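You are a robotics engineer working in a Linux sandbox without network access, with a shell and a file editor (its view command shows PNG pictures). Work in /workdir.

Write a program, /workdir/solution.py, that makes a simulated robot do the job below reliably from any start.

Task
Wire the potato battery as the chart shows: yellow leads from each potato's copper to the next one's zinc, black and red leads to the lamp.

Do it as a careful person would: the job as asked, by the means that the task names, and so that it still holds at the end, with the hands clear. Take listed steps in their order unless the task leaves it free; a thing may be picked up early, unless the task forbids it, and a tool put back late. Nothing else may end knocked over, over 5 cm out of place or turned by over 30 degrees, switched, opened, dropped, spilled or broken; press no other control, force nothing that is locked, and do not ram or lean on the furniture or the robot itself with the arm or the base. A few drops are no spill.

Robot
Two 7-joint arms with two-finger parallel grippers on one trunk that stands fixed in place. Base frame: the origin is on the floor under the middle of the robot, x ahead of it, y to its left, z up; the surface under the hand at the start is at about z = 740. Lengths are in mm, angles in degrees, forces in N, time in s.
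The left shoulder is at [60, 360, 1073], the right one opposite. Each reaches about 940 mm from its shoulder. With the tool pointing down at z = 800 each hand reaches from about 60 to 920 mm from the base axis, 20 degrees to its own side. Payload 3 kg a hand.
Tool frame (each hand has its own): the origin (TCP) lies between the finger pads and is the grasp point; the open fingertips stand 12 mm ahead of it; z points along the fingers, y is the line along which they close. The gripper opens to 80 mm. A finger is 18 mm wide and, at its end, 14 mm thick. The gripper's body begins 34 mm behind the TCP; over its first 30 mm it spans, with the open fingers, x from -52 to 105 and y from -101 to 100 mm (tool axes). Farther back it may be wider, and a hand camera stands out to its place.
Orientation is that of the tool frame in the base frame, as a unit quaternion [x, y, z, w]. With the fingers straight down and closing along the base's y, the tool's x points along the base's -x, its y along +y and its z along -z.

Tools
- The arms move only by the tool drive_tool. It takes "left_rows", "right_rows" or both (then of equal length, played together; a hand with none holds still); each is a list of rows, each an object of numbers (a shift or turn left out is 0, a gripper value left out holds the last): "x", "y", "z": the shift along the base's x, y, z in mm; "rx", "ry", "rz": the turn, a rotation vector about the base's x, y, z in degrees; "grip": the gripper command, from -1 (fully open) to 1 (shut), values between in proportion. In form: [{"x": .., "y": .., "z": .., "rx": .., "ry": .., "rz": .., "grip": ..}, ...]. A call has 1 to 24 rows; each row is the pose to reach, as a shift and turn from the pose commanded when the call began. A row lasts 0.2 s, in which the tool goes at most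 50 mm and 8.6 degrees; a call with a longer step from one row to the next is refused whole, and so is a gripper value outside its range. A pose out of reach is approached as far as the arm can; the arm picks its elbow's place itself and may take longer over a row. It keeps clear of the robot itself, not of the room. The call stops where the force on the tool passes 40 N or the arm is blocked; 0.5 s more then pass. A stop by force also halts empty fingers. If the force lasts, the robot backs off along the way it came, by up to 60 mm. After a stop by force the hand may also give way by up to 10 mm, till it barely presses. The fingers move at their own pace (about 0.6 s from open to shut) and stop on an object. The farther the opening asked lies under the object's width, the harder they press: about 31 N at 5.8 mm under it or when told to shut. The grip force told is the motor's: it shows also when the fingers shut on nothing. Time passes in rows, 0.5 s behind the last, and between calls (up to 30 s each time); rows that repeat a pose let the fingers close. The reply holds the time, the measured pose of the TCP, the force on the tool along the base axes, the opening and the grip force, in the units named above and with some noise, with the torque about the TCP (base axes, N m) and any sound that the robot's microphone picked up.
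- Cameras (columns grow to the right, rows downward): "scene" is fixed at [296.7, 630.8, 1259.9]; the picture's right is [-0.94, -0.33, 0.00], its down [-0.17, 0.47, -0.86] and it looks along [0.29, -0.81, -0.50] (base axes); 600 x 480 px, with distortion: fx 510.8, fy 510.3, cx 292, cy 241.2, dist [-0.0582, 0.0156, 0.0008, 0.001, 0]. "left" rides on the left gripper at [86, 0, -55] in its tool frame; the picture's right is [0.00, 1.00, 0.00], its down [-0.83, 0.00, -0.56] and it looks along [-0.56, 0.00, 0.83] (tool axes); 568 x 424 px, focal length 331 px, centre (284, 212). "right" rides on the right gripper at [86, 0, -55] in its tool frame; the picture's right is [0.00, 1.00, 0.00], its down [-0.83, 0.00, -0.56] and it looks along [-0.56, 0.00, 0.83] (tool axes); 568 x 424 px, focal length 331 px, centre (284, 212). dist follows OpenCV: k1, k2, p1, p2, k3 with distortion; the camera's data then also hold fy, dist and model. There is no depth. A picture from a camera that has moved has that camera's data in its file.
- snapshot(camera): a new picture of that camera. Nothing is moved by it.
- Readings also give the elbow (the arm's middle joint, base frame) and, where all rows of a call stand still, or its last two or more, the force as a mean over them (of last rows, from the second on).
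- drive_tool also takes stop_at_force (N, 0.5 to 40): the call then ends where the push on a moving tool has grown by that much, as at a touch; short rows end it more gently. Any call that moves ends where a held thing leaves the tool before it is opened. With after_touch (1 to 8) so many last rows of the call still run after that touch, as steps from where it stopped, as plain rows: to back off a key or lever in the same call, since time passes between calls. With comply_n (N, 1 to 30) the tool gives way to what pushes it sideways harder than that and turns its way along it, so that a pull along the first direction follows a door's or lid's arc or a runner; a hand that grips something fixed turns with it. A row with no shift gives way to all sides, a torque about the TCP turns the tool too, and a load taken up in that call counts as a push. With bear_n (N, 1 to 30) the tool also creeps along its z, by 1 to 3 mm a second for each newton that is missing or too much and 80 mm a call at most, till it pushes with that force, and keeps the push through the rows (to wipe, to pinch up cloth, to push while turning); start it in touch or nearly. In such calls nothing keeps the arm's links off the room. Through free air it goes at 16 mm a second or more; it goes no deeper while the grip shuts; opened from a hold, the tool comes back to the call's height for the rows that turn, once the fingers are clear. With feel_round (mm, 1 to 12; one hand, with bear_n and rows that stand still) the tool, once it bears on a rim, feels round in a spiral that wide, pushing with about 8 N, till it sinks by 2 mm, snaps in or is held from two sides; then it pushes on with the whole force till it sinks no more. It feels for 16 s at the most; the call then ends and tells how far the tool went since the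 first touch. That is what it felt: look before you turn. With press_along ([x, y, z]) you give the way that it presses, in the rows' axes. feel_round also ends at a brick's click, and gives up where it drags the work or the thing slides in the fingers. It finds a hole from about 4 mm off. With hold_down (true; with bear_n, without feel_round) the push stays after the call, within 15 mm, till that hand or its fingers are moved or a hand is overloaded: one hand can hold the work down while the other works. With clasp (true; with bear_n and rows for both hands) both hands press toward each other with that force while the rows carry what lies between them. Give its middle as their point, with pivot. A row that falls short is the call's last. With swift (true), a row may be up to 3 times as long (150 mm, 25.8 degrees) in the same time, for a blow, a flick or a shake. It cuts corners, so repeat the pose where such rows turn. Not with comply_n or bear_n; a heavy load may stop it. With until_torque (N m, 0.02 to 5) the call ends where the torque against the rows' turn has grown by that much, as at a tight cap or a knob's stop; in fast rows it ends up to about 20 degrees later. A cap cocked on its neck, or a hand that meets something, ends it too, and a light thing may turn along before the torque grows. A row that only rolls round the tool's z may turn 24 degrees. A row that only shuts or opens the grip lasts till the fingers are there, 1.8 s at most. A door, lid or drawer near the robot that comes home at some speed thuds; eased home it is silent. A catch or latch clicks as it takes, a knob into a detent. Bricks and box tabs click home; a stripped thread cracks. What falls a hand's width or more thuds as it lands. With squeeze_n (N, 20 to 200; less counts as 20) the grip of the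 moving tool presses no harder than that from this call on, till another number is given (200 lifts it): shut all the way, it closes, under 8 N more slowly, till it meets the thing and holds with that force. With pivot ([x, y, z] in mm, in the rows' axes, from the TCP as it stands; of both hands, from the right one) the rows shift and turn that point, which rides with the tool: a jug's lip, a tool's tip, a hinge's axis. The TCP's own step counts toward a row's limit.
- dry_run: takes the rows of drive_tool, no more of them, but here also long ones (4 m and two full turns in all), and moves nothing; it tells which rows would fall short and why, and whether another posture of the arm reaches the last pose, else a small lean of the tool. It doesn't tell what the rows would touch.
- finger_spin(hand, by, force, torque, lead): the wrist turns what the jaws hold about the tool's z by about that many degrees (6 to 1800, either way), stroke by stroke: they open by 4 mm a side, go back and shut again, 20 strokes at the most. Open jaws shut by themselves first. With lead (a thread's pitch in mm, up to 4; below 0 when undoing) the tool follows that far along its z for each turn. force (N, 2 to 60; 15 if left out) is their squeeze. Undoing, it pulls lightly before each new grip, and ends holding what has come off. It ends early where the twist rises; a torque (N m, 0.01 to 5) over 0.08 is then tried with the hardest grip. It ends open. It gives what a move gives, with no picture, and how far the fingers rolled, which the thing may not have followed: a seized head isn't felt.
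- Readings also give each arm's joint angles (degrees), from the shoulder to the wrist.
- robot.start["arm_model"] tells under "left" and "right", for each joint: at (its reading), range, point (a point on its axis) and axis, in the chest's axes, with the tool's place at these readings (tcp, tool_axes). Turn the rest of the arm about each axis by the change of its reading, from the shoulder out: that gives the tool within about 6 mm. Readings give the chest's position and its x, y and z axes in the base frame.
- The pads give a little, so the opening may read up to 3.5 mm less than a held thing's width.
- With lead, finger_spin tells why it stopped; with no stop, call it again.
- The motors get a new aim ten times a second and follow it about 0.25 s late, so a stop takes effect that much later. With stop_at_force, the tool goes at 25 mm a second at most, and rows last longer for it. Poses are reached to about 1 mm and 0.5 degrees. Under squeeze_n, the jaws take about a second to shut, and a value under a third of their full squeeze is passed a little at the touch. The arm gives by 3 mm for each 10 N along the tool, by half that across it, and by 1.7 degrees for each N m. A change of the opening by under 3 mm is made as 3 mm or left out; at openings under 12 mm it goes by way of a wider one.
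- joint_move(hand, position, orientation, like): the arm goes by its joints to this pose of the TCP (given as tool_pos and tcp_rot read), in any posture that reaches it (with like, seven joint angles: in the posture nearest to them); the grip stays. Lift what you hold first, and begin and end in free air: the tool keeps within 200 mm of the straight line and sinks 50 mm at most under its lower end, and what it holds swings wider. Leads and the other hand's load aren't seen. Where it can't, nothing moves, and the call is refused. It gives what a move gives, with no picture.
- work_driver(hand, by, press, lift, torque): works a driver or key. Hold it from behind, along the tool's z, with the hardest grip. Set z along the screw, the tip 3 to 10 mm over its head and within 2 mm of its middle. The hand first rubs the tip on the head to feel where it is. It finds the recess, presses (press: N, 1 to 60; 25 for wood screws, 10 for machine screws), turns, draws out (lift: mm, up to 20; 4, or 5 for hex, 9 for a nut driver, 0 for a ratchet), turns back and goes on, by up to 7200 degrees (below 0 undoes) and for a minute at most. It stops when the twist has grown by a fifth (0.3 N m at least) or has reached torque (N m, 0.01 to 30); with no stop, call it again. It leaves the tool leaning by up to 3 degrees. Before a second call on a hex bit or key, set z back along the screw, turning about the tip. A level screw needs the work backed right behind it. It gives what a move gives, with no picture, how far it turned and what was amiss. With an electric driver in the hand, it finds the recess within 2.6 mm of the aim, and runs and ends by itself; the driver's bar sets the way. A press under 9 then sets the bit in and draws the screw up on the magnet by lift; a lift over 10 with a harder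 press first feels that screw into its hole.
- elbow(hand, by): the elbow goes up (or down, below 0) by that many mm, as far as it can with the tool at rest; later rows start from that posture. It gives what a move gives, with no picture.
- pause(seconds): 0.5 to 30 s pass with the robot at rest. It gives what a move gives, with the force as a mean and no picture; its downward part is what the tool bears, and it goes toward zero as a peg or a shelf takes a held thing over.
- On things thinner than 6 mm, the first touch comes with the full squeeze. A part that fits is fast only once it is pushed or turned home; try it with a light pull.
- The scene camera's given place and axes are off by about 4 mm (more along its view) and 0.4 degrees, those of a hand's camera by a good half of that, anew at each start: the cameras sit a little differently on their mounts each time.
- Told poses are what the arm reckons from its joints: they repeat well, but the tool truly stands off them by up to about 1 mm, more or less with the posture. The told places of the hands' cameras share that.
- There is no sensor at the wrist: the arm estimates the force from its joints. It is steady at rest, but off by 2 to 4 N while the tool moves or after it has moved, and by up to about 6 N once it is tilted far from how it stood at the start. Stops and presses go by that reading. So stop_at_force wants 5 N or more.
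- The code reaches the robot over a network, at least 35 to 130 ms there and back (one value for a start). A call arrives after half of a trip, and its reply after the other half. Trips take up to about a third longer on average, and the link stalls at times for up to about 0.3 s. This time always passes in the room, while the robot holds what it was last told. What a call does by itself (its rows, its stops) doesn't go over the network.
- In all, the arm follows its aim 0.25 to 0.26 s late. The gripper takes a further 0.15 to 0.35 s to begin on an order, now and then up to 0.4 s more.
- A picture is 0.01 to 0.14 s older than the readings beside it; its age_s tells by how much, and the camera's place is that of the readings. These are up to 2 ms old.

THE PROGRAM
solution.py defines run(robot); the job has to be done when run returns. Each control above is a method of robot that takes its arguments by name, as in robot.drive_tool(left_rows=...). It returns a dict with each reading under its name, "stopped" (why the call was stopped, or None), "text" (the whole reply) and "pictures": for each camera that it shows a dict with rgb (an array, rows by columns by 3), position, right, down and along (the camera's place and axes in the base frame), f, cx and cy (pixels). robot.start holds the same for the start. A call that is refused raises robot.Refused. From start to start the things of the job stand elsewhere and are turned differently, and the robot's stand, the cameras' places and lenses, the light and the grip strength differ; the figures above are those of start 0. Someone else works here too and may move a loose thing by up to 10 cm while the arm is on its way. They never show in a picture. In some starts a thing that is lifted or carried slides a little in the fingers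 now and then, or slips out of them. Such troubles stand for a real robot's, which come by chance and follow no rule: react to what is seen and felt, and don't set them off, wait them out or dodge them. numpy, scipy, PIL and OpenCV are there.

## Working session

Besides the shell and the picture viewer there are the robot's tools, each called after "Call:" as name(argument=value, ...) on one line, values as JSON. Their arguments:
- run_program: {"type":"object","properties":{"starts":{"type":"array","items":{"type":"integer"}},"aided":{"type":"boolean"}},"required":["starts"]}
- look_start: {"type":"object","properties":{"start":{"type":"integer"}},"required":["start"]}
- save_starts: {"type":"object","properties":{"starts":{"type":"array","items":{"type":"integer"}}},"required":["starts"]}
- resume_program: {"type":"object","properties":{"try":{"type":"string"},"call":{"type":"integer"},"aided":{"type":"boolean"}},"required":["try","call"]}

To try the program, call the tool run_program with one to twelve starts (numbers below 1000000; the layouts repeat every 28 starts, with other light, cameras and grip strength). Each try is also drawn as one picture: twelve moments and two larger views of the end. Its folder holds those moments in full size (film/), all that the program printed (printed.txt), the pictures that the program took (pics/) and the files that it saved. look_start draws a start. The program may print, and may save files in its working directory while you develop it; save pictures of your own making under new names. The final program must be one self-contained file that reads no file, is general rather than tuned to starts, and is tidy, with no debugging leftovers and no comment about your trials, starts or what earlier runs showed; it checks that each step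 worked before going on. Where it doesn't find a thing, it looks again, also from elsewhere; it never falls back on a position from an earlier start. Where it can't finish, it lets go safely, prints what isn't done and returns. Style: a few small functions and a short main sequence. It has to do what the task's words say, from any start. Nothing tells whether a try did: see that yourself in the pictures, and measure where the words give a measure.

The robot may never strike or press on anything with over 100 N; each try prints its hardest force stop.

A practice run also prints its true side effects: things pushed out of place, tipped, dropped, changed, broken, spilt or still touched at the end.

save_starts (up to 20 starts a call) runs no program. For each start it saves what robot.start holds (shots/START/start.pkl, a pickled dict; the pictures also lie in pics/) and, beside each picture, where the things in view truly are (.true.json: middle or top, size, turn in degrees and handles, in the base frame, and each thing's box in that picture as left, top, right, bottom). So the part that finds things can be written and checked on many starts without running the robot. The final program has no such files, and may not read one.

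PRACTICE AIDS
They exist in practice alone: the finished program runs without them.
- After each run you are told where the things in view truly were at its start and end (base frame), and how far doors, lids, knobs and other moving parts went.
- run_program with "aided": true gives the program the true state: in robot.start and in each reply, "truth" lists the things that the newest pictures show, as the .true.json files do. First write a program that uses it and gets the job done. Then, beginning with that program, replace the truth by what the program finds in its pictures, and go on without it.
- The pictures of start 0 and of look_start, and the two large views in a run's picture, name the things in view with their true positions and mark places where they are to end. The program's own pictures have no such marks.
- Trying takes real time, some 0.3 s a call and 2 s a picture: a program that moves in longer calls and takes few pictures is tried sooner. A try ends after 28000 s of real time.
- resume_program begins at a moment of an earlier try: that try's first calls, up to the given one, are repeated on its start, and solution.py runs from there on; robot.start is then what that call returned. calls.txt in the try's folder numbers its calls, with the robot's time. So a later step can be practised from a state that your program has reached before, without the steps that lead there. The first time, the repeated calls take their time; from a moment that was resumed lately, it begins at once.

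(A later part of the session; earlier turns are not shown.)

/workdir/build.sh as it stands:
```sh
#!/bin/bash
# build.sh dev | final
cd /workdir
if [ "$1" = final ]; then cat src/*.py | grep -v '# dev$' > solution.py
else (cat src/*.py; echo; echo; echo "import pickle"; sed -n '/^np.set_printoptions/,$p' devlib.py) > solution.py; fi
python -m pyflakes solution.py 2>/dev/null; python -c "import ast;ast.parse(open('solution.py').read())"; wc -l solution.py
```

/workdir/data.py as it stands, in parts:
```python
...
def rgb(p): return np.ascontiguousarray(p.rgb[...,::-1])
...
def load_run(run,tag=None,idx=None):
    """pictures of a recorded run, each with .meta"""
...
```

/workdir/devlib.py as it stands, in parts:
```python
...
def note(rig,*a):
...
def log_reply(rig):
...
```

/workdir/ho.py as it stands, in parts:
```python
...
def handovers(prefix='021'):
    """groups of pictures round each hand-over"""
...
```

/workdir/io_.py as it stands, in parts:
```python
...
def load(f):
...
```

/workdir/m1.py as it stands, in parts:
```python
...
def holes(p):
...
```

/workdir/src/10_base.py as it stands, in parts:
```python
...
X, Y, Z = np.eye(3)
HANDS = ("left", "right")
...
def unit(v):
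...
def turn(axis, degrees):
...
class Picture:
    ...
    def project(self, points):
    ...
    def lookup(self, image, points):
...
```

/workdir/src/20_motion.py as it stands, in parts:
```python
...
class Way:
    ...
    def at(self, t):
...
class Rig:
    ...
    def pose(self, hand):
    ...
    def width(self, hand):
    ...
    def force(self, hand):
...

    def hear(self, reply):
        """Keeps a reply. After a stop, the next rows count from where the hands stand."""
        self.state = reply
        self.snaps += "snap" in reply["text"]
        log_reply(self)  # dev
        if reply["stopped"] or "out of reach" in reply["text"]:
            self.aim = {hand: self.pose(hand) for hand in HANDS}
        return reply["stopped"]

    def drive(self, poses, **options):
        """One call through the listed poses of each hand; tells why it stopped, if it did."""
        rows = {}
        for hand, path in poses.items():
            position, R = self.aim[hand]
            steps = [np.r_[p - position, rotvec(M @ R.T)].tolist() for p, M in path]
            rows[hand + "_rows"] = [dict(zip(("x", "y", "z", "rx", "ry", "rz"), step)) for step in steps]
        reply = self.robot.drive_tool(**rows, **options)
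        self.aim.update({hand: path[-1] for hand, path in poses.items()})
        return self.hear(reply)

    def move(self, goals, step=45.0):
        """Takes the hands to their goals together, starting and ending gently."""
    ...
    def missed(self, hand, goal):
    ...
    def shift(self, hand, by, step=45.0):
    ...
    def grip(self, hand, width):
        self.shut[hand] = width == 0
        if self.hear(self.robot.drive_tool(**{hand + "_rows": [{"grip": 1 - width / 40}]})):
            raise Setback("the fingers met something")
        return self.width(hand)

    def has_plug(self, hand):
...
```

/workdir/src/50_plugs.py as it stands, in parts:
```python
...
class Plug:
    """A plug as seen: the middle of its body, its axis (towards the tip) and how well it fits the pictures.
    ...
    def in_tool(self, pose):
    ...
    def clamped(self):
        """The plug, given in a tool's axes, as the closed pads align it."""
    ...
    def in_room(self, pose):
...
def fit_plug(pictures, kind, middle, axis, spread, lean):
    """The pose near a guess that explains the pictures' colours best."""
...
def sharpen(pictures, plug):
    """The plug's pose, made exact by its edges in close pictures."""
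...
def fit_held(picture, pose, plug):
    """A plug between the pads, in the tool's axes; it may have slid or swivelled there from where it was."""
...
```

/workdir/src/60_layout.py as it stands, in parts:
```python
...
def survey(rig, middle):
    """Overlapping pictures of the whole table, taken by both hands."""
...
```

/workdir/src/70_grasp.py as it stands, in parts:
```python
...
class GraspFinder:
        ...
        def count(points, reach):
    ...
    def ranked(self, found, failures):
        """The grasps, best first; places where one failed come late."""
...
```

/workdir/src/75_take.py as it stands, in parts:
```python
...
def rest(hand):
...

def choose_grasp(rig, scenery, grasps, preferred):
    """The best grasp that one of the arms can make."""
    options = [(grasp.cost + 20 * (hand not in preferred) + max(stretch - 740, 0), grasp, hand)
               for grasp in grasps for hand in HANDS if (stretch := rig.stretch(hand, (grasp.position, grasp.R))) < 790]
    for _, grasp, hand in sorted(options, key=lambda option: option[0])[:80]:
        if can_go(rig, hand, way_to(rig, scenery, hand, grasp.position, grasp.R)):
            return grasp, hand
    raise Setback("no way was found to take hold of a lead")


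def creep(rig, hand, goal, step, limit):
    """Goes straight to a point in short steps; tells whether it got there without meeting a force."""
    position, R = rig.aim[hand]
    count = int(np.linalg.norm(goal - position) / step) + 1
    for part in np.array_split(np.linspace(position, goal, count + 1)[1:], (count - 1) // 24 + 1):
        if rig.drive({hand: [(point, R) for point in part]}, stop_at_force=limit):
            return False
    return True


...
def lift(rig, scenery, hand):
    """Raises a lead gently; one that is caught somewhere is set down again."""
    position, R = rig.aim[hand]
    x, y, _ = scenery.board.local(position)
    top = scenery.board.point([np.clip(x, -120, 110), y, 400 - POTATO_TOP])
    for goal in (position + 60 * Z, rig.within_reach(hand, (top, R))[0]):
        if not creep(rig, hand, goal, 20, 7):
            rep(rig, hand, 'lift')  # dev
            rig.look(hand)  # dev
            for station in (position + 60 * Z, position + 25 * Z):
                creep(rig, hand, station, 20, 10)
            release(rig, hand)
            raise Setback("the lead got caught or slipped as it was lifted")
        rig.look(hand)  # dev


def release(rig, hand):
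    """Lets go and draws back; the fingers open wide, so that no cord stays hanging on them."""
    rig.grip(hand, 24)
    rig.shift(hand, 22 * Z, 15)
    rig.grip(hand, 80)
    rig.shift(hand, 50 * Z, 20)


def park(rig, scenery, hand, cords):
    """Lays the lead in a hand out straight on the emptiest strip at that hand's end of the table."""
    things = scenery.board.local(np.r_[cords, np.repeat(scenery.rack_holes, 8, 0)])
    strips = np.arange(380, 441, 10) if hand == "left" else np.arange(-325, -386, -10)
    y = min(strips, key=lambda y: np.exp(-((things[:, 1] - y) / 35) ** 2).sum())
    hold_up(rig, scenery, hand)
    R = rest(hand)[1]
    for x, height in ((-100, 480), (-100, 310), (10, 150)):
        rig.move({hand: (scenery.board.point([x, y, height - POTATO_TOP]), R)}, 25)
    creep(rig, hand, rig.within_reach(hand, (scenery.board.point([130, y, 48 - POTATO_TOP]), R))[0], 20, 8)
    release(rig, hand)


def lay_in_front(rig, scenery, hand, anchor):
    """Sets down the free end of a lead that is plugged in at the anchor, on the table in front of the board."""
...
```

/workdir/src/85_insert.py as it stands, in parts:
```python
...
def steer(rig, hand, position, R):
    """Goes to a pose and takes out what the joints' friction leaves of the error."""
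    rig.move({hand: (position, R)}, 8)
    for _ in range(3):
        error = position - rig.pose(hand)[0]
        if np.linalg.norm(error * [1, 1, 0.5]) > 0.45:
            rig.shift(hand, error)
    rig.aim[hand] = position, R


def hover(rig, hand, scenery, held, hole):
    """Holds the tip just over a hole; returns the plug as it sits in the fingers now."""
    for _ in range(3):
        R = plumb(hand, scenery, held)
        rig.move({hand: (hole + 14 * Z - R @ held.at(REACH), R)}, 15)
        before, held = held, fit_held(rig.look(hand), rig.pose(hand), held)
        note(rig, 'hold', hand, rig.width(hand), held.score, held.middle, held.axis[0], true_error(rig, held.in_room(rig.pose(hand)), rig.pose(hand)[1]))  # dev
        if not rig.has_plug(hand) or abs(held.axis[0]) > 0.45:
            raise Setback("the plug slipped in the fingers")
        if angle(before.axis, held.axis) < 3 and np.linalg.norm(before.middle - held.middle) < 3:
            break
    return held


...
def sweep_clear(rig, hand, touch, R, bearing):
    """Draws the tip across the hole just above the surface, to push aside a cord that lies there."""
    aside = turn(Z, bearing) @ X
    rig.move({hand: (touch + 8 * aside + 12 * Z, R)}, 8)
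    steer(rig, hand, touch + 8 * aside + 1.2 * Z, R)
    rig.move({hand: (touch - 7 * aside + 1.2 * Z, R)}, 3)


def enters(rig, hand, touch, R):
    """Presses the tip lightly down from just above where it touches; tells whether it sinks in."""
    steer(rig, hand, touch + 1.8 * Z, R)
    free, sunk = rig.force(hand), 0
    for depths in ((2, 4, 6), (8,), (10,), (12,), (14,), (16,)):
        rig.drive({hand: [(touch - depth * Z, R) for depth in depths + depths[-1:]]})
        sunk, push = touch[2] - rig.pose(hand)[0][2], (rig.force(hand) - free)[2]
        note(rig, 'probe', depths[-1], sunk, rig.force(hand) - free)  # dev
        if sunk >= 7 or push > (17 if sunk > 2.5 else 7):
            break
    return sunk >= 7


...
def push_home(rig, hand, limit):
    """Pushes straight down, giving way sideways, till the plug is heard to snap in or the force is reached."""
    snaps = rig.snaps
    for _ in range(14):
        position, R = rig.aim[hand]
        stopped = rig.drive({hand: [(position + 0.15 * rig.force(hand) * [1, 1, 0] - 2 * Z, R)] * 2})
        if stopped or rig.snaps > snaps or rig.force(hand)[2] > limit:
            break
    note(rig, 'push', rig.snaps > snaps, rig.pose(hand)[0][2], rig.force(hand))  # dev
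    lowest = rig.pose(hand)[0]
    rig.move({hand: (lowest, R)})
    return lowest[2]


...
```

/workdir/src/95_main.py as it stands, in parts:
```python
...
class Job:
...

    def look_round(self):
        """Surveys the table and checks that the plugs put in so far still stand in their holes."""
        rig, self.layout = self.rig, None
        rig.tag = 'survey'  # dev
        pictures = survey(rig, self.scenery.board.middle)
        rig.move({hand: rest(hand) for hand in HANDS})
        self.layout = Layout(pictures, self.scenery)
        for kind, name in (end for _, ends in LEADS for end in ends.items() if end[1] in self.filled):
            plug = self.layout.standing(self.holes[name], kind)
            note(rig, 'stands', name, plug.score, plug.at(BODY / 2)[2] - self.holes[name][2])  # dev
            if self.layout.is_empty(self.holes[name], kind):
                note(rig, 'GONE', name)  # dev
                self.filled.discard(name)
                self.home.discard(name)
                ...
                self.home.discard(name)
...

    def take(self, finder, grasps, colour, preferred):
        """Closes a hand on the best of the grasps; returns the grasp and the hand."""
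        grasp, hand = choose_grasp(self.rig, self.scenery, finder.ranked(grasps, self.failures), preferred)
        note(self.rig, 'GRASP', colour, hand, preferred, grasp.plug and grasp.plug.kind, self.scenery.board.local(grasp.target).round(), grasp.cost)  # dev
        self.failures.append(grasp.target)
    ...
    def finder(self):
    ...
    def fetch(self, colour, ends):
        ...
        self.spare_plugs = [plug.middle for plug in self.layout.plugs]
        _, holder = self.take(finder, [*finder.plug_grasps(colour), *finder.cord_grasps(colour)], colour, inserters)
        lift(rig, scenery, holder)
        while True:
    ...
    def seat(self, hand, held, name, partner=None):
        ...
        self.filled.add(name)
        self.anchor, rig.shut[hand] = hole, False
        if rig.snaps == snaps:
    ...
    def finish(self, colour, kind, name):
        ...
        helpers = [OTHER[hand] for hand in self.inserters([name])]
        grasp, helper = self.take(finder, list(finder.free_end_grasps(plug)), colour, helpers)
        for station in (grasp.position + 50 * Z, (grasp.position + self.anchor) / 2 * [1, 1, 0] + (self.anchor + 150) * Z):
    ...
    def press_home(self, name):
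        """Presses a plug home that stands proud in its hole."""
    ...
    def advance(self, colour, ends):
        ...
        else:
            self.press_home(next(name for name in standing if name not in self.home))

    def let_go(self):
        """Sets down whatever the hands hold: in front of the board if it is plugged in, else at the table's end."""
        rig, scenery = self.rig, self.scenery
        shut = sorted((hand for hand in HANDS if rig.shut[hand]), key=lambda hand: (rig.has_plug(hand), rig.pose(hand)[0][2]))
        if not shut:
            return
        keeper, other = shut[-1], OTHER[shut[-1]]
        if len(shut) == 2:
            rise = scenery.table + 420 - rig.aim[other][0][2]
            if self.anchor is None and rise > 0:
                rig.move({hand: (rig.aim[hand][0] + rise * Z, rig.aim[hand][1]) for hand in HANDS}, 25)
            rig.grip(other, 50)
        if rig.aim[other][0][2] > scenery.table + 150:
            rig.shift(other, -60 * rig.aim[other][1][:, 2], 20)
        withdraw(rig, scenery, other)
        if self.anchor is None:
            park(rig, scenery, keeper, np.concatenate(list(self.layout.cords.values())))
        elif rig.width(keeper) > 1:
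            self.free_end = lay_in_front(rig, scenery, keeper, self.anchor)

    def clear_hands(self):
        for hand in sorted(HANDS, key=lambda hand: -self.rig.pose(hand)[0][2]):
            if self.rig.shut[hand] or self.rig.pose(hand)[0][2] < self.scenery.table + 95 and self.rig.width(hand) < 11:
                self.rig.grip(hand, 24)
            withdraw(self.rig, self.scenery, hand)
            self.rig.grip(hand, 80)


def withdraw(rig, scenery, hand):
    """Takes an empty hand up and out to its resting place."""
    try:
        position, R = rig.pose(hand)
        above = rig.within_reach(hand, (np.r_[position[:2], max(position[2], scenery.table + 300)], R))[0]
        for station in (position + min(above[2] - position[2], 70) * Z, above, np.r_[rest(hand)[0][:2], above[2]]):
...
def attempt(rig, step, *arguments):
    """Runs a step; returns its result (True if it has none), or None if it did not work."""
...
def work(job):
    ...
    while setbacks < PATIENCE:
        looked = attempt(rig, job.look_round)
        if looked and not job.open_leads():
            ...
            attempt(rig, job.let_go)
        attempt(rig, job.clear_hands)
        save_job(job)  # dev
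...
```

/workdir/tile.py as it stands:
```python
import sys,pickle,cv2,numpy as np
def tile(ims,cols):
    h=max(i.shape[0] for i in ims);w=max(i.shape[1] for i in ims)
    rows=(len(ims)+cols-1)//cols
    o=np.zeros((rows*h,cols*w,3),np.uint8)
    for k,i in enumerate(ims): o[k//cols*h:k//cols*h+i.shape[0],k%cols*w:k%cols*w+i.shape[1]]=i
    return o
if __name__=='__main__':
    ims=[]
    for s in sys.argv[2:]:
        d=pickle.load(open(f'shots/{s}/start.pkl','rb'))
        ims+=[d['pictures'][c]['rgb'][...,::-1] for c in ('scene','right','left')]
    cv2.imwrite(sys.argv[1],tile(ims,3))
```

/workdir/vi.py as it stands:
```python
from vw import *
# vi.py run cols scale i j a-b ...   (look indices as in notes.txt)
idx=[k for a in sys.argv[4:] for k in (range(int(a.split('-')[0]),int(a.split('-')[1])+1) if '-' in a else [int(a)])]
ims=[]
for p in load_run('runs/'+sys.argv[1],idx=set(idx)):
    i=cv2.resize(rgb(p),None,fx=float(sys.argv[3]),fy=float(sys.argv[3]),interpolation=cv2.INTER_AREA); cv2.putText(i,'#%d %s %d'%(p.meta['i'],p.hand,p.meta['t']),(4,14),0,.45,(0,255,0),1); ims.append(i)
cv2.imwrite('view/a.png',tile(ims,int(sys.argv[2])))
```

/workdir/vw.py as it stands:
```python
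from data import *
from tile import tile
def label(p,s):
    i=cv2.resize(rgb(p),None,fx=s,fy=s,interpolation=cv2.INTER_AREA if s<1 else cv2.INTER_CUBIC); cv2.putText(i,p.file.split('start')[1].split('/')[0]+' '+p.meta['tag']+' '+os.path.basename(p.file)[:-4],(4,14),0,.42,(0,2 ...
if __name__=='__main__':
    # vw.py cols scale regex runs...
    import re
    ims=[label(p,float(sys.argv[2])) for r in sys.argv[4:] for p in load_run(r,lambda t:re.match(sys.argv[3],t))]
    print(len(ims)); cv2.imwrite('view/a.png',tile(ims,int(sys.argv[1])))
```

```bash
cd /workdir && cat > ed.py <<'EOF'
def sub(f,a,b,n=1):
    f=f if '/' in f or f.endswith('.py') else __import__('glob').glob('/workdir/src/%s_*.py'%f)[0]
    s=open(f).read(); assert s.count(a)>=1,(f,a); open(f,'w').write(s.replace(a,b) if n==0 else s.replace(a,b,n))
def between(f,a,b,new):
    f=f if '/' in f or f.endswith('.py') else __import__('glob').glob('/workdir/src/%s_*.py'%f)[0]
    s=open(f).read(); i=s.index(a); j=s.index(b,i) if b else len(s); open(f,'w').write(s[:i]+new+s[j:])
EOF
python - <<'EOF'
from ed import *
between('20','    def hear(','    def drive(','''    def hear(self, reply, moved=()):
        """Keeps a reply. After a stop, the next rows count from where the hands stand."""
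        self.state = reply
        self.snaps += "snap" in reply["text"]
        log_reply(self)  # dev
        if reply["stopped"] or "out of reach" in reply["text"]:
            for hand in HANDS:
                if hand in moved or np.linalg.norm(self.pose(hand)[0] - self.aim[hand][0]) > 2.5:
                    self.aim[hand] = self.pose(hand)
        return reply["stopped"]

''')
sub('20','return self.hear(reply)','return self.hear(reply, poses)')
sub('20','''[{"grip": 1 - width / 40}]})):''','''[{"grip": 1 - width / 40}]}), [hand]):''')
sub('85','''    rig.aim[hand] = position, R
''','')
sub('85','''    free, sunk = rig.force(hand), 0
''','''    surface, free, sunk = rig.aim[hand][0] - 1.8 * Z, rig.force(hand), 0
''')
sub('85','[(touch - depth * Z, R) for depth','[(surface - depth * Z, R) for depth')
sub('85','''    rig.move({hand: (touch - 7 * aside + 1.2 * Z, R)}, 3)''','''    rig.shift(hand, -15 * aside, 3)''')
sub('85','abs(held.axis[0]) > 0.45','abs(held.axis[0]) > 0.33')
between('75','def release(','def park(','''def release(rig, scenery, hand):
    """Lets go and draws back; above the plugs the fingers open wide, so that no cord stays hanging on them."""
    rig.grip(hand, 24)
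    rig.shift(hand, max(scenery.table + 100 - rig.aim[hand][0][2], 5) * Z, 15)
    rig.grip(hand, 80)
    rig.shift(hand, 45 * Z, 20)


''')
sub('75','release(rig, hand)','release(rig, scenery, hand)',0)
sub('95','        release(rig, hand)','        release(rig, self.scenery, hand)',0)
sub('75','def choose_grasp(rig, scenery, grasps, preferred):','def choose_grasp(rig, scenery, grasps, handicap):')
sub('75','20 * (hand not in preferred)','handicap[hand]')
sub('95','def take(self, finder, grasps, colour, preferred):','def take(self, finder, grasps, colour, preferred, preference):')
sub('95','''        grasp, hand = choose_grasp(self.rig, self.scenery, finder.ranked(grasps, self.failures), preferred)
''','''        handicap = {hand: preference * (hand not in preferred) for hand in HANDS}
        grasp, hand = choose_grasp(self.rig, self.scenery, finder.ranked(grasps, self.failures), handicap)
''')
sub('95','colour, inserters)\n        lift','colour, inserters, 20)\n        lift')
sub('95','colour, helpers)','colour, helpers, 160)')
sub('95','''    def look_round(self):
        """Surveys the table and checks that the plugs put in so far still stand in their holes."""''','''    def look_round(self, aside):
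        """Surveys the table and checks that the plugs put in so far still stand in their holes."""''')
sub('95','''survey(rig, self.scenery.board.middle)
        rig.move({hand: rest(hand) for hand in HANDS})
''','''survey(rig, self.scenery.board.middle + aside * Y)
        rig.move({hand: rest(hand) for hand in HANDS})
        note(rig, 'drift', *[rig.pose(hand)[0] - rig.aim[hand][0] for hand in HANDS])  # dev
''')
sub('95','attempt(rig, job.look_round)','attempt(rig, job.look_round, 35 * np.sin(2.4 * setbacks))')
sub('95','''            self.press_home(next(name for name in standing if name not in self.home))
''','''            self.press_home(next(name for name in standing if name not in self.home))
        self.free_end = None
''')
between('95','    def let_go(self):','def withdraw(','''    def let_go(self):
        """Sets down whatever the hands hold: in front of the board if it is plugged in, else at the table's end."""
        rig, scenery = self.rig, self.scenery
        other, keeper = sorted(HANDS, key=lambda hand: (rig.shut[hand], rig.has_plug(hand), rig.pose(hand)[0][2]))
        if not rig.shut[keeper]:
            return
        rise = scenery.table + 420 - rig.aim[other][0][2]
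        if rig.shut[other] and self.anchor is None and rise > 0:
            rig.move({hand: (rig.aim[hand][0] + rise * Z, rig.aim[hand][1]) for hand in HANDS}, 25)
        self.clear_hand(other)
        if self.anchor is None:
            park(rig, scenery, keeper, np.concatenate(list(self.layout.cords.values())))
        elif rig.width(keeper) > 1:
            self.free_end = lay_in_front(rig, scenery, keeper, self.anchor)

    def clear_hand(self, hand):
        """Opens a hand and takes it back from whatever it was at."""
        rig = self.rig
        position, R = rig.aim[hand]
        if position[2] < self.scenery.table + 130:
            release(rig, self.scenery, hand)
        elif position[2] > self.scenery.table + 180 and rig.missed(hand, rest(hand)):
            rig.grip(hand, max(rig.width(hand), 50))
            attempt(rig, rig.shift, hand, -60 * R[:, 2], 20)
        rig.grip(hand, 80)
        withdraw(rig, self.scenery, hand)

    def clear_hands(self):
        for hand in sorted(HANDS, key=lambda hand: -self.rig.pose(hand)[0][2]):
            attempt(self.rig, self.clear_hand, hand)


''')
sub('95','attempt(rig, job.clear_hands)','job.clear_hands()')
sub('95','''        position, R = rig.pose(hand)
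        above =''','''        position, R = rig.aim[hand]
        above =''')
EOF
./build.sh dev; grep -n "def take_over" -B22 -A12 src/80_pass.py | head -60
```

```text
1895 solution.py
120-        if rig.has_plug(hand):
121-            rig.look(hand)  # dev
122-            return plug.in_tool((shoulder, R))
123-        note(rig, 'recatch', rig.width(hand))  # dev
124-        rig.grip(hand, 40)
125-        rig.move({hand: (shoulder - 80 * R[:, 2], R)})
126-    raise Setback("the hanging plug could not be caught")
127-
128-
129-def swing_round(rig, hand, height, offset, other_R):
130-    """The hand that has caught a plug tips over and goes to a height, while the other comes round to an offset from it."""
131-    holder = OTHER[hand]
132-    position, above = rig.aim[hand][0], rig.aim[holder][0] - rig.aim[hand][0]
133-    spans = np.linalg.norm(above), np.linalg.norm(offset)
134-    halfway = unit(unit(above) + unit(offset)) * min(0.8 * spans[0], spans[1])
135-    for part, apart in ((0.25, (halfway + 0.8 * above) * 0.55), (0.55, halfway), (1, offset)):
136-        station = position + part * (height - position[2]) * Z
137-        rig.move({hand: (station, sideways(hand, V_PITCH * part)), holder: (station + apart, other_R)}, 30)
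138-        if not rig.has_plug(hand):
139-            raise Setback("the plug slipped from the fingers")
140-
141-
142:def take_over(rig, scenery, hand):
143-    """The other hand lowers its end of the lead, lets go and draws back."""
144-    holder = OTHER[hand]
145-    span = 0.78 * np.linalg.norm(rig.aim[holder][0] - rig.aim[hand][0])
146-    apart = np.clip(span, 135, 175)
147-    swing_round(rig, hand, scenery.table + 520, apart * SIDE[holder] * Y - np.sqrt(max(span ** 2 - apart ** 2, 0)) * Z, rig.aim[holder][1])
148-    rig.grip(holder, 50)
149-    rig.shift(holder, (260 - apart) * SIDE[holder] * Y + 50 * Z)
150-
151-
152-def grip_behind(rig, giver, held):
153-    """The pose in which the other hand takes the giver's plug by its rear half."""
154-    plug, (cosine, _, sine) = held.in_room(rig.pose(giver)), held.axis
```

```bash
cd /workdir && python - <<'EOF'
from ed import *
sub('75','''    rig.grip(hand, 24)
    rig.shift(hand, max(scenery''','''    if rig.shut[hand] or rig.width(hand) < 10:
        rig.grip(hand, rig.width(hand) + 12)
    rig.shift(hand, max(scenery''')
sub('95','self.anchor, rig.shut[hand] = hole, False','self.anchor = hole')
sub('85','''    rig.move({hand: (lowest, R)})
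''','''    rig.drive({hand: [(lowest, R)] * 2})
''')
sub('80','rig.grip(holder, 50)','rig.grip(holder, 80)')
EOF
./build.sh dev; touch STOP
```

```text
1896 solution.py
```

Call:
run_program(starts=[13,15,16], aided=true)

```text
start 13: the program ran to its end; ended at 412 s after 352 calls; force stops 0; side effects: none; picture: runs/025_start13/film.png
truly, at the start (base frame, mm): black lead middle [363.0, 64.0, 743.0]; black lamp plug middle [378.0, -1.0, 747.0], turned -99.0 degrees; zinc nail plug middle [381.0, 73.0, 748.0], turned 116.0 degrees; red lead middle [425.0, 62.0, 754.0]; red lamp plug middle [390.0, 148.0, 747.0], turned 149.0 degrees; copper strip plug middle [375.0, -50.0, 746.0], turned 152.0 degrees; yellow lead middle [470.0, -83.0, 775.0]; copper strip plug middle [408.0, 32.0, 747.0], turned -170.0 degrees; zinc nail plug middle [426.0, -90.0, 746.0], turned 169.0 degrees; yellow lead middle [394.0, -360.0, 761.0]; copper strip plug middle [412.0, -271.0, 746.0], turned -157.0 degrees; zinc nail plug middle [413.0, -353.0, 746.0], turned 81.0 degrees; yellow lead middle [645.0, -324.0, 762.0]; copper strip plug middle [530.0, -356.0, 746.0], turned -117.0 degrees; zinc nail plug middle [677.0, -292.0, 746.0], turned -15.0 degrees; yellow lead middle [410.0, -334.0, 754.0]
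truly, at the end (base frame, mm): black lead middle [363.0, 64.0, 743.0]; black lamp plug middle [378.0, -1.0, 747.0], turned -99.0 degrees; zinc nail plug middle [381.0, 73.0, 748.0], turned 116.0 degrees; red lead middle [425.0, 62.0, 754.0]; red lamp plug middle [390.0, 148.0, 747.0], turned 149.0 degrees; copper strip plug middle [375.0, -50.0, 747.0], turned 152.0 degrees; yellow lead middle [534.0, -160.0, 812.0]; copper strip plug middle [510.0, -94.0, 795.0], turned 87.0 degrees; zinc nail plug middle [510.0, -152.0, 796.0], turned 81.0 degrees; yellow lead middle [394.0, -360.0, 761.0]; copper strip plug middle [412.0, -271.0, 746.0], turned -157.0 degrees; zinc nail plug middle [413.0, -353.0, 746.0], turned 81.0 degrees; yellow lead middle [645.0, -324.0, 762.0]; copper strip plug middle [530.0, -356.0, 747.0], turned -117.0 degrees; zinc nail plug middle [677.0, -292.0, 747.0], turned -15.0 degrees; yellow lead middle [410.0, -334.0, 754.0]
Not done: the yellow lead between 2Cu and 3Zn
Not done: the yellow lead between 3Cu and 4Zn
Not done: the yellow lead between 4Cu and 5Zn
Not done: the yellow lead between 5Cu and 6Zn
Not done: the black lead between 1Zn and black socket
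Not done: the red lead between 6Cu and red socket
END 2 412.2

start 15: the program ran to its end; ended at 232 s after 159 calls; force stops 0; side effects: none; picture: runs/025_start15/film.png
truly, at the start (base frame, mm): black lead middle [412.0, -97.0, 745.0]; black lamp plug middle [381.0, 61.0, 746.0], turned 35.0 degrees; zinc nail plug middle [380.0, -154.0, 746.0], turned 142.0 degrees; red lead middle [519.0, 207.0, 752.0]; copper strip plug middle [554.0, 170.0, 746.0], turned -67.0 degrees; yellow lead middle [527.0, 113.0, 760.0]; copper strip plug middle [393.0, 140.0, 746.0], turned -172.0 degrees; zinc nail plug middle [677.0, 78.0, 746.0], turned -30.0 degrees; yellow lead middle [337.0, -331.0, 703.0]; copper strip plug middle [364.0, -406.0, 746.0], turned 164.0 degrees; zinc nail plug middle [399.0, -281.0, 747.0], turned 55.0 degrees; yellow lead middle [390.0, -360.0, 759.0]; copper strip plug middle [415.0, -226.0, 746.0], turned 103.0 degrees; zinc nail plug middle [367.0, -452.0, 746.0], turned 41.0 degrees; yellow lead middle [572.0, -384.0, 762.0]; copper strip plug middle [745.0, -395.0, 746.0], turned -58.0 degrees
truly, at the end (base frame, mm): black lead middle [412.0, -97.0, 745.0]; black lamp plug middle [381.0, 61.0, 746.0], turned 35.0 degrees; zinc nail plug middle [380.0, -154.0, 746.0], turned 142.0 degrees; red lead middle [519.0, 207.0, 752.0]; red lamp plug middle [513.0, 173.0, 746.0], turned -87.0 degrees; copper strip plug middle [554.0, 170.0, 746.0], turned -67.0 degrees; yellow lead middle [593.0, -576.0, 743.0]; copper strip plug middle [483.0, -518.0, 747.0], turned 135.0 degrees; zinc nail plug middle [755.0, -545.0, 747.0], turned 62.0 degrees; yellow lead middle [337.0, -331.0, 703.0]; copper strip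 plug middle [364.0, -406.0, 746.0], turned 164.0 degrees; zinc nail plug middle [399.0, -281.0, 747.0], turned 55.0 degrees; yellow lead middle [390.0, -360.0, 759.0]; copper strip plug middle [415.0, -226.0, 746.0], turned 103.0 degrees; zinc nail plug middle [367.0, -452.0, 746.0], turned 41.0 degrees; yellow lead middle [572.0, -384.0, 762.0]
182 s: a move fell short (out of reach)
Not done: the yellow lead between 1Cu and 2Zn
Not done: the yellow lead between 2Cu and 3Zn
Not done: the yellow lead between 3Cu and 4Zn
Not done: the yellow lead between 4Cu and 5Zn
Not done: the yellow lead between 5Cu and 6Zn
Not done: the black lead between 1Zn and black socket
Not done: the red lead between 6Cu and red socket
END 0 232.0

start 16: the program ran to its end; ended at 259 s after 192 calls; force stops 0; side effects: none; picture: runs/025_start16/film.png
truly, at the start (base frame, mm): black lead middle [353.0, -26.0, 764.0]; black lamp plug middle [333.0, 28.0, 746.0], turned 11.0 degrees; zinc nail plug middle [314.0, -104.0, 747.0], turned -124.0 degrees; red lead middle [605.0, 177.0, 745.0]; red lamp plug middle [620.0, 205.0, 746.0], turned 82.0 degrees; copper strip plug middle [610.0, 171.0, 749.0], turned 132.0 degrees; yellow lead middle [513.0, 175.0, 745.0]; copper strip plug middle [496.0, 168.0, 746.0], turned -42.0 degrees; zinc nail plug middle [534.0, 170.0, 746.0], turned 127.0 degrees; yellow lead middle [319.0, -262.0, 752.0]; copper strip plug middle [279.0, -351.0, 746.0], turned 96.0 degrees; zinc nail plug middle [261.0, -308.0, 746.0], turned 170.0 degrees; yellow lead middle [326.0, -285.0, 758.0]; copper strip plug middle [327.0, -256.0, 746.0], turned -55.0 degrees; zinc nail plug middle [260.0, -231.0, 746.0], turned -107.0 degrees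; yellow lead middle [483.0, -358.0, 760.0]
truly, at the end (base frame, mm): black lead middle [353.0, -26.0, 764.0]; black lamp plug middle [333.0, 28.0, 746.0], turned 11.0 degrees; zinc nail plug middle [314.0, -104.0, 747.0], turned -124.0 degrees; red lead middle [605.0, 177.0, 745.0]; red lamp plug middle [620.0, 205.0, 746.0], turned 82.0 degrees; copper strip plug middle [610.0, 171.0, 749.0], turned 132.0 degrees; yellow lead middle [513.0, 175.0, 745.0]; copper strip plug middle [496.0, 168.0, 746.0], turned -42.0 degrees; zinc nail plug middle [534.0, 170.0, 746.0], turned 127.0 degrees; yellow lead middle [323.0, -269.0, 752.0]; copper strip plug middle [283.0, -351.0, 747.0], turned 82.0 degrees; zinc nail plug middle [261.0, -308.0, 746.0], turned 170.0 degrees; yellow lead middle [332.0, -287.0, 755.0]; copper strip plug middle [327.0, -256.0, 747.0], turned -56.0 degrees; zinc nail plug middle [261.0, -232.0, 746.0], turned -114.0 degrees; yellow lead middle [536.0, -565.0, 751.0]
214 s: no plug hangs clear of the rest
Not done: the yellow lead between 1Cu and 2Zn
Not done: the yellow lead between 2Cu and 3Zn
Not done: the yellow lead between 3Cu and 4Zn
Not done: the yellow lead between 4Cu and 5Zn
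Not done: the yellow lead between 5Cu and 6Zn
Not done: the black lead between 1Zn and black socket
Not done: the red lead between 6Cu and red socket
END 0 259.4
```

```bash
cd /workdir; for s in 13 15 16; do echo == $s; cut -c1-170 runs/025_start$s/notes.txt; done
```

```text
== 13
  92 #53 drift [0.9 -0.7 -0.1] [0.1 0.3 -0.3]
  92 #53 GRASP yellow left ['left', 'right'] None [-98 153 -18] -18
 124 #54 closed 1 [-2.1 -0.4 12.5]
 152 #59 hang zinc 0.86 [13 -11 -274] 12 [0, 0]
 156 #62 near zinc 0.81 0.57 [-0.23 0.01 -0.97] [0 0 0] err[-0.4 0.3 0.2] tilt 13/13
 182 #66 behind 0.85 0.64 [-13 0.2 -0.36] -0.02 err[0.3 0.5 -0.5] tilt 51/51
 192 #66 taken 12.2 [-0.14 -0 8.7] 0 [0 0 0]
 205 #69 hang copper 1.06 [12 -4 -295] 9 [0, 0]
 210 #72 near copper 0.88 0.67 [-0 -0.11 -0.99] [-0.91 0.4 -0.04] err[0.3 -0.8 -0.2] tilt 6/6 yaw 156/149
 210 #72 spin -65
 222 #75 near copper 0.89 0.73 [-0.1 -0.03 -0.99] [-0.03 -1 0.03] err[0.1 -0 0.2] tilt 5/7 yaw 88/84
 240 #77 hold left 12.2 0.57 [-1.1 -0.14 10.9] -0.06 err[-0.4 0.2 -0.3] tilt 3/5
 241 #78 hold left 12.2 0.63 [-1.32 -0.32 11] -0.06 err[-0.4 -0.6 -0.4] tilt 0/1
 241 #79 sight [-0.43 0.3 -0.02]
 244 #79 probe 6 5.1 [-0.6 0.7 1.2]
 245 #79 probe 8 7 [-0.5 1.2 3.5]
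 252 #79 push True 812.3 [-0.2 1.9 14.7]
 258 #80 SEATED 2Zn
 272 #83 behind 0.79 0.7 [-13.2 0.33 0.01] -0.04 err[-0.9 0.6 -0.9] tilt 51/51
 286 #88 taken 12.2 [0.46 0 9.6] 0 [0.85 0.53 0.04]
 296 #89 hold left 12.2 0.74 [0.95 -0.28 10.4] 0.05 err[0 -1.1 -0.9] tilt 2/3 yaw 89/114
 296 #90 sight [-0.66 -0.31 0]
 301 #90 probe 6 0.89 [-1.3 -0.6 10]
 301 #90 miss
 303 #92 hold left 12.2 0.76 [1.08 -0.37 10.5] 0.07 err[0 -0.4 -1] tilt 0/1 yaw 90/115
 303 #93 sight [-0.27 -0.01 0.01]
 312 #93 probe 6 0.12 [-1.4 2.3 12.6]
 312 #93 miss
 314 #95 hold left 12.2 0.77 [1.11 -0.22 10.5] 0.09 err[-0.3 -0.1 -0.3] tilt 0/1 yaw 90/115
 314 #96 sight [-0.33 -0.06 0.02]
 325 #96 probe 6 0.34 [-1.6 2.3 9.4]
 325 #96 miss
 327 #98 hold left 12.2 0.75 [0.92 -0.46 10.4] 0.11 err[-0.2 -0.4 -0.6] tilt 1/1 yaw 89/115
 327 #99 sight [-0.49 0.09 0.04]
 338 #99 probe 6 1.15 [-2.4 2.2 7.6]
 338 #99 miss
 341 #101 hold left 12.2 0.76 [0.87 -0.27 10.4] 0.12 err[-0.4 -0.6 -0.4] tilt 0/1 yaw 90/115
 341 #102 sight [-0.56 -0.23 0.06]
 350 #102 probe 6 0.42 [-2.3 2.4 10.4]
 350 #102 miss
 352 #104 hold left 12.2 0.74 [1.32 -0.32 10.2] 0.14 err[-0.4 0.1 -0.5] tilt 1/1 yaw 90/115
 352 #105 sight [-0.01 -0.1 0]
 364 #105 probe 6 0.41 [-0.8 0.9 10.7]
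 364 #105 miss
 366 #107 hold left 12.2 0.71 [1.33 -0.42 10.2] 0.17 err[-0.4 -1 -0.2] tilt 1/1 yaw 90/115
 366 #108 sight [-0.47 -0.19 0.07]
 377 #108 probe 6 2.8 [0.2 -3.4 6.2]
 378 #108 probe 8 5.5 [1.3 -3.5 5.6]
 379 #108 probe 10 6.3 [-0.1 -3.8 7.5]
 380 #108 probe 12 8.5 [-0.5 -3.6 8.8]
 385 #108 push True 811.7 [-0.6 -0.5 12.3]
 391 #109 SEATED 1Cu
 412 #109 END 2
== 15
  94 #53 drift [0.7 -0.7 0.1] [0.5 -0.2 0.1]
  94 #53 GRASP yellow left ['left', 'right'] copper [-163 317 -41] 1.5
 131 #54 closed 12 [0.7 0.4 2.8]
 160 #59 hang zinc 0.98 [9 24 -331] 30 [0, 0]
 166 #62 near zinc 0.88 0.53 [0.16 0.42 -0.89] [0 0 0] err[-0.2 -0.2 -0.4] tilt 26/26
 182 #63 STOP reach [1.2 0 -0.5] [-0.5 0.5 2.1]
 182 #63 SETBACK a move fell short (out of reach)
 232 #65 END 0
== 16
 101 #61 drift [0.6 -1.2 -0.5] [-0.2 0 -0.1]
 101 #61 GRASP yellow right ['left', 'right'] None [138 -209 -17] -10.7
 131 #62 closed 0.4 [0.7 -1.9 0.4]
 160 #67 hang zinc 0.77 [-18 4 -291] 17 [25, 0]
 165 #70 near zinc 0.8 0.7 [-0.14 0.29 -0.95] [0 0 0] 
 189 #74 behind 0.71 0.59 [-14.2 0.09 -0.11] -0.04 
 198 #74 taken 12.2 [-0.03 0 9.8] -0 [0 0 0]
 214 #77 hang copper 0.97 [13 13 -296] 18 copper 0.84 [7 18 -199] 12 [0, 0]
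 214 #77 SETBACK no plug hangs clear of the rest
 259 #79 END 0
```

```bash
cd /workdir && python vi.py 025_start16 4 0.62 62-67 71 74-79 && cp view/a.png view/b.png && cat > t27.py <<'EOF'
from vw import *
P=load_run('runs/025_start13',idx=set(range(84,93)))
ims=[]
for p in P:
    pos,R=p.meta['poses']['left']; u,v=p.project(pos+R@[0.4,0,30]).astype(int); ims.append(cv2.resize(rgb(p)[v-36:v+36,u-20:u+20],None,fx=4,fy=4,interpolation=cv2.INTER_CUBIC))
cv2.imwrite('view/a.png',tile(ims,9))
EOF
python t27.py
```

```text
(no output)
```

View /workdir/view/b.png

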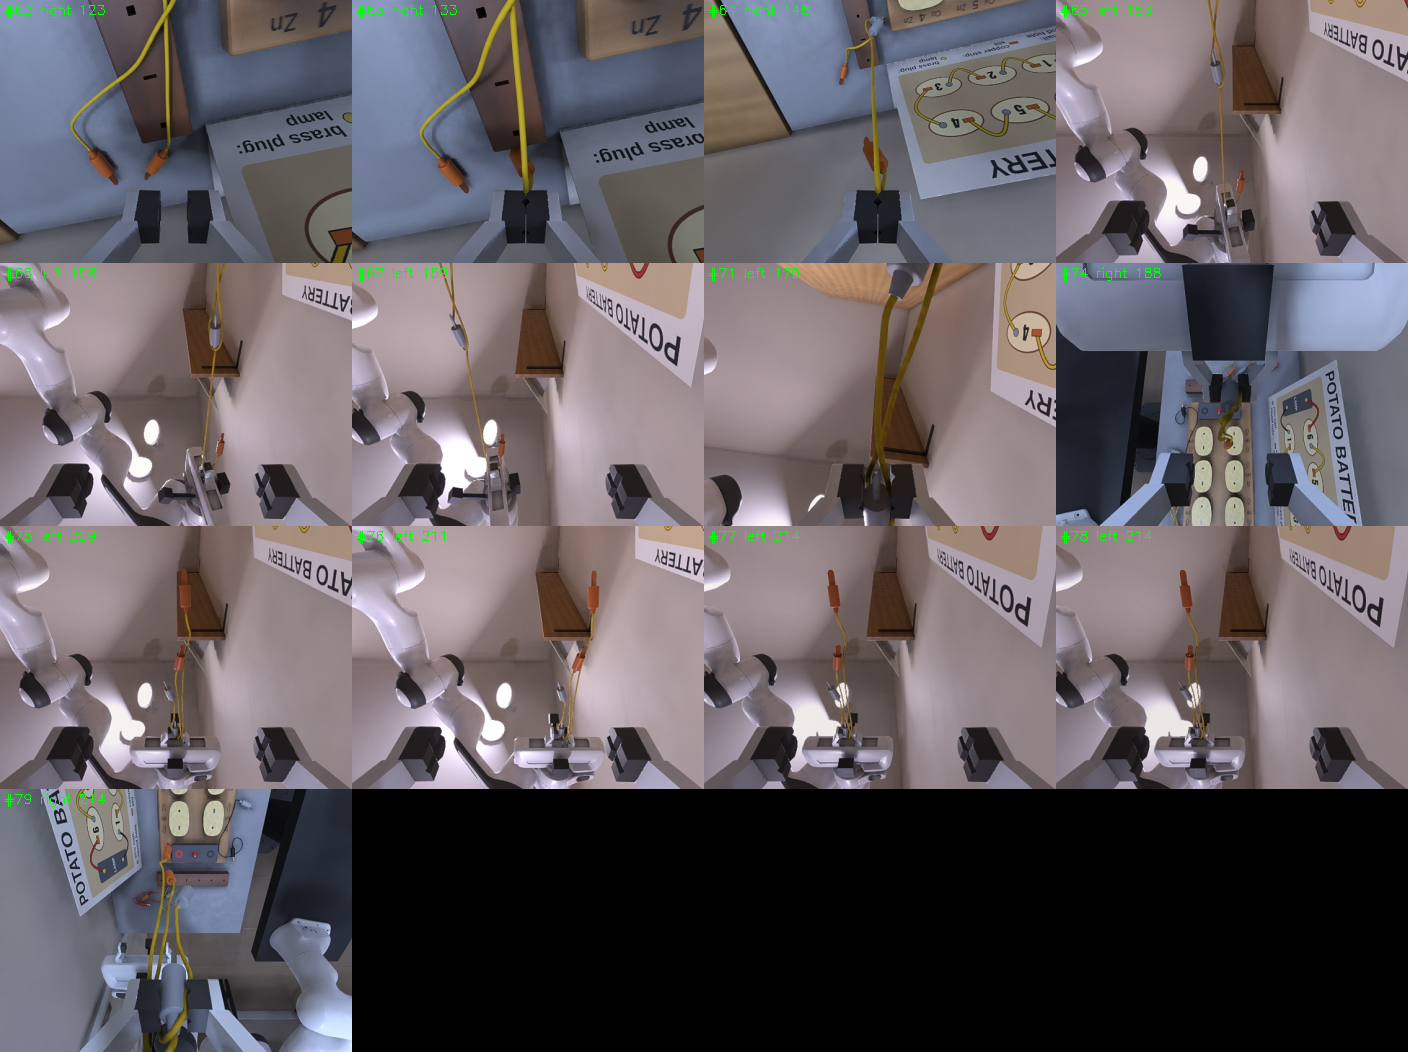

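View /workdir/view/a.png

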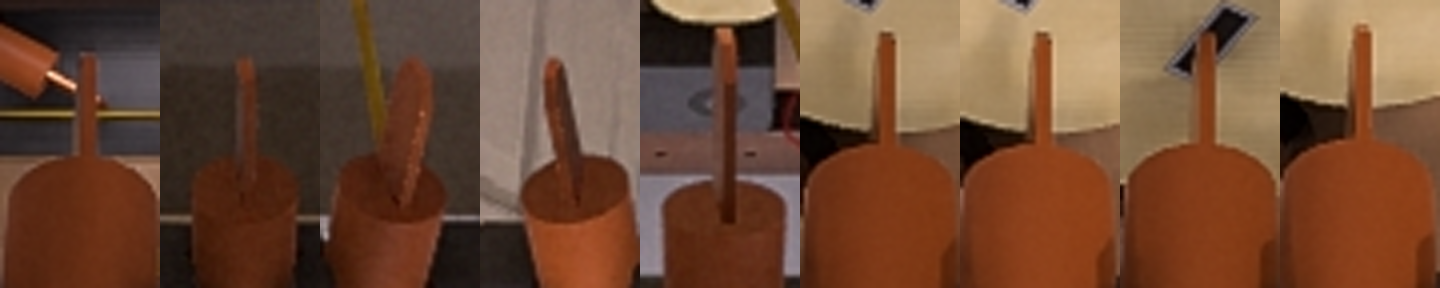

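```bash
cd /workdir && cat > t28.py <<'EOF'
from ho import *
def deg(v): return round((np.degrees(np.arctan2(v[1],v[0]))+90)%180-90)
D=[]
for h in handovers():
    if h['kind']!='copper': continue
    hand=h['hand']; gp=h['giver'].pose; rp=h['after'][0].meta['poses'][hand]
    g=Plug(h['kind'],np.array([-13.5,0,0]),X).in_room(gp); b=sharpen(h['before'],fit_plug(h['before'],g.kind,g.middle,g.axis,3.,.15)).in_tool(rp).clamped()
    t=[t for t in h['ts'] if t['tilt']<12]; tru=deg(turn(Z,t[0]['yaw'])@X@t[0]['R']) if t else None
    D.append((h['name'],tru,hand,b,h['own'][:1]+h['after']+h['own'][1:]))
P=load_run('runs/025_start13',idx={84,85,86,87,88,89,92}); D.append(('13',7,'left',Plug('copper',np.array([.46,0,9.6]),Z),P))
out=[]
for name,tru,hand,b,P in D:
    rp=P[1].meta['poses'][hand]; a=sharpen(P[1:5],b.in_room(rp)).in_tool(rp); V=[]
    for k,p in enumerate(P):
        pose=p.meta['poses'][hand]; q=(a if 0<k<5 else fit_held(p,pose,b)).in_room(pose); across=unit(np.cross(q.axis,q.middle-p.eye)); off=np.arange(-8,8.1,.2)
        patch=p.lookup(p.log,q.at(13+np.arange(-6,22,.5))[:,None]+off[:,None]*across)
        V.append(dict(patch=patch,across=across@pose[1],toward=unit(np.cross(q.axis,across))@pose[1]*np.sign(np.cross(q.axis,across)@(p.eye-q.middle)),axis=q.axis@pose[1],cos=q.axis@unit(q.middle-p.eye),px=np.linalg.norm(q.middle-p.eye)/p.f))
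    out.append((name,tru,V))
pickle.dump(out,open('strips.pkl','wb'))
ims=[]
for name,tru,V in out:
    for k in range(6):
        i=np.clip((np.exp(V[k]['patch'])-10)*1.3,0,255).astype('u1')[::-1,:,::-1] if k<len(V) else np.zeros((56,81,3),'u1'); i=cv2.resize(i,(72,126)); 
        if k==0: cv2.putText(i,str(tru),(1,12),0,.45,(0,255,0),1)
        ims.append(i)
cv2.imwrite('view/a.png',tile(ims,18))
EOF
python t28.py
```

```text
(no output)
```

View /workdir/view/a.png

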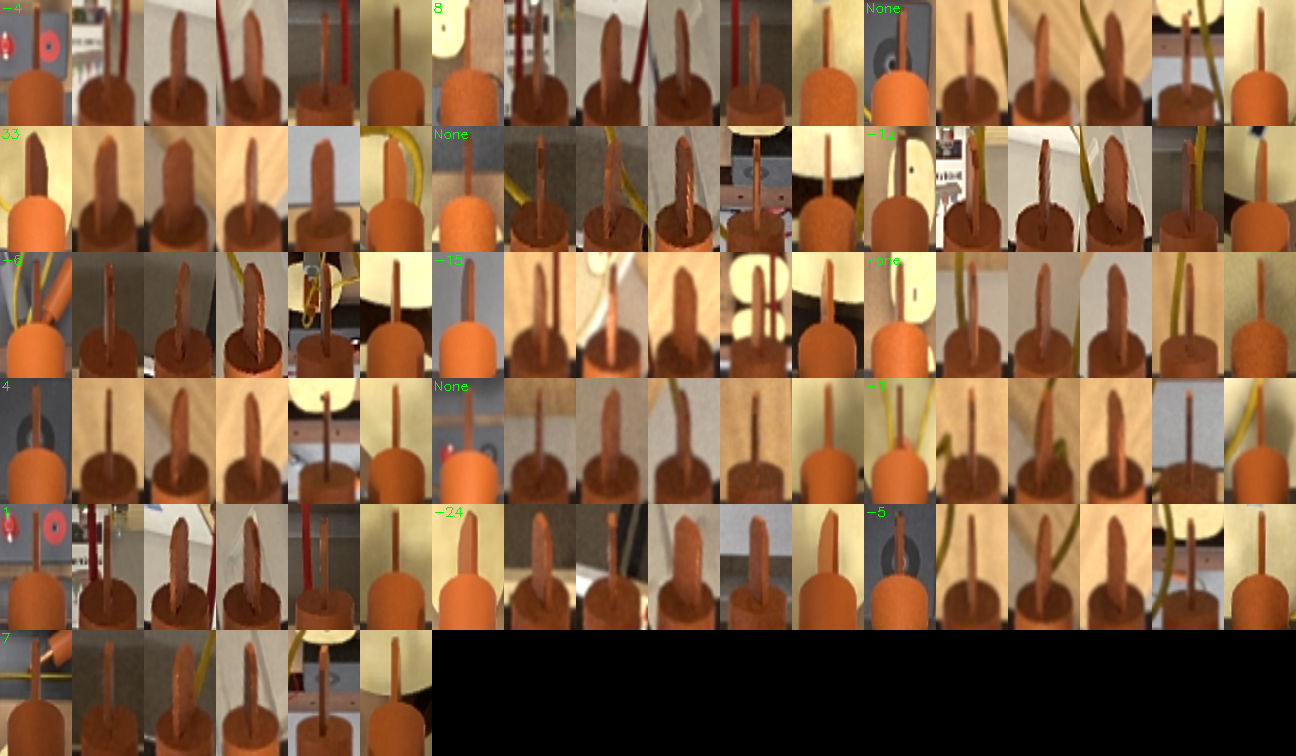

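```bash
cd /workdir && cat > t29.py <<'EOF'
from vw import *
D=pickle.load(open('strips.pkl','rb')); off=np.arange(-8,8.1,.2); rolls=np.arange(-90,90,2)
def curves(V,W=3.55,T=.55,lam=.25,sh=.7,sat=.25):
    out=[]
    for v in V:
        first=unit(X-v['axis']*v['axis'][0]); opt=np.array([turn(v['axis'],r)@first for r in rolls]); f=np.abs(opt@v['across']); half=W*f+T*np.sqrt(1-f**2)
        P=v['patch'][12+14:12+28]
        g=np.linalg.norm(np.median(P[:,4:]-P[:,:-4],0),axis=1); g=np.pad(g/(g+sat),2)
        w=P[...,0]-P[...,1]; y=P[...,1]-P[...,2]; c=np.clip((w-.28)/.15,-1,1)*np.where(y>.25*w,1,0); c=np.median(c,0); C=np.cumsum(c)*.2-.1*c
        s=np.arange(-sh,sh+.01,.1)[:,None]; a,b=s-half,s+half
        sc=np.interp(a,off,g)+np.interp(b,off,g)+lam*(np.interp(b,off,C)-np.interp(a,off,C))-.2*s**2
        out.append(sc.max(0))
    return np.array(out)
for kw in (dict(),dict(lam=.1),dict(lam=.5),dict(lam=0),dict(sat=.5),dict(T=.7),dict(W=3.3),dict(sh=1.2)):
    E=[];Mg=[]
    for name,tru,V in D:
        S=curves(V[:5],**kw).sum(0); r=rolls[S.argmax()]; E.append(r-(tru or 0)); Mg.append(S.max()-S[np.abs((rolls-r+90)%180-90)>14].max())
    print(kw,np.array(E),np.round(np.sort(Mg)[:4],2))
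EOF
python t29.py
```

```text
{} [ 2  0 -6  3 -6 -4 -8 -1 -4 -2  4  1  1 -8  1 -1] [0.59 0.73 1.4  1.77]
{'lam': 0.1} [ 2  0 -6  3  6 -4 -8 -1 -4 -2  4  1  1 -6  1 -3] [0.37 0.76 0.98 1.17]
{'lam': 0.5} [ 0  0 -6  3 -6 -4 -8 -1 -4 -2  4  1  1 -8 -1 -1] [0.73 1.27 2.18 2.27]
{'lam': 0} [ 2 -4 -6  3  6 -4 -8 -1 -4 -2  2  1  1 -6  1 -5] [0.11 0.59 0.75 0.81]
{'sat': 0.5} [ 2  0 -6  3 -6 -4 -8 -1 -4 -2  4  1  1 -6  1 -3] [0.7  0.77 1.6  1.62]
{'T': 0.7} [ 2 -2 -4  1 -4  0 -4  1 -2 -4  2  1  1 -4  1  1] [0.83 1.35 1.36 1.87]
{'W': 3.3} [  2   0  -6   5   6  -4  -8  -3  -4  -2   4   1   1 -10   1  -3] [0.46 0.77 0.8  1.31]
{'sh': 1.2} [ 2  0 -6  3 -6 -4 -8 -1 -4 -2  4  1  1 -8  1 -1] [0.59 0.64 1.4  1.76]
```

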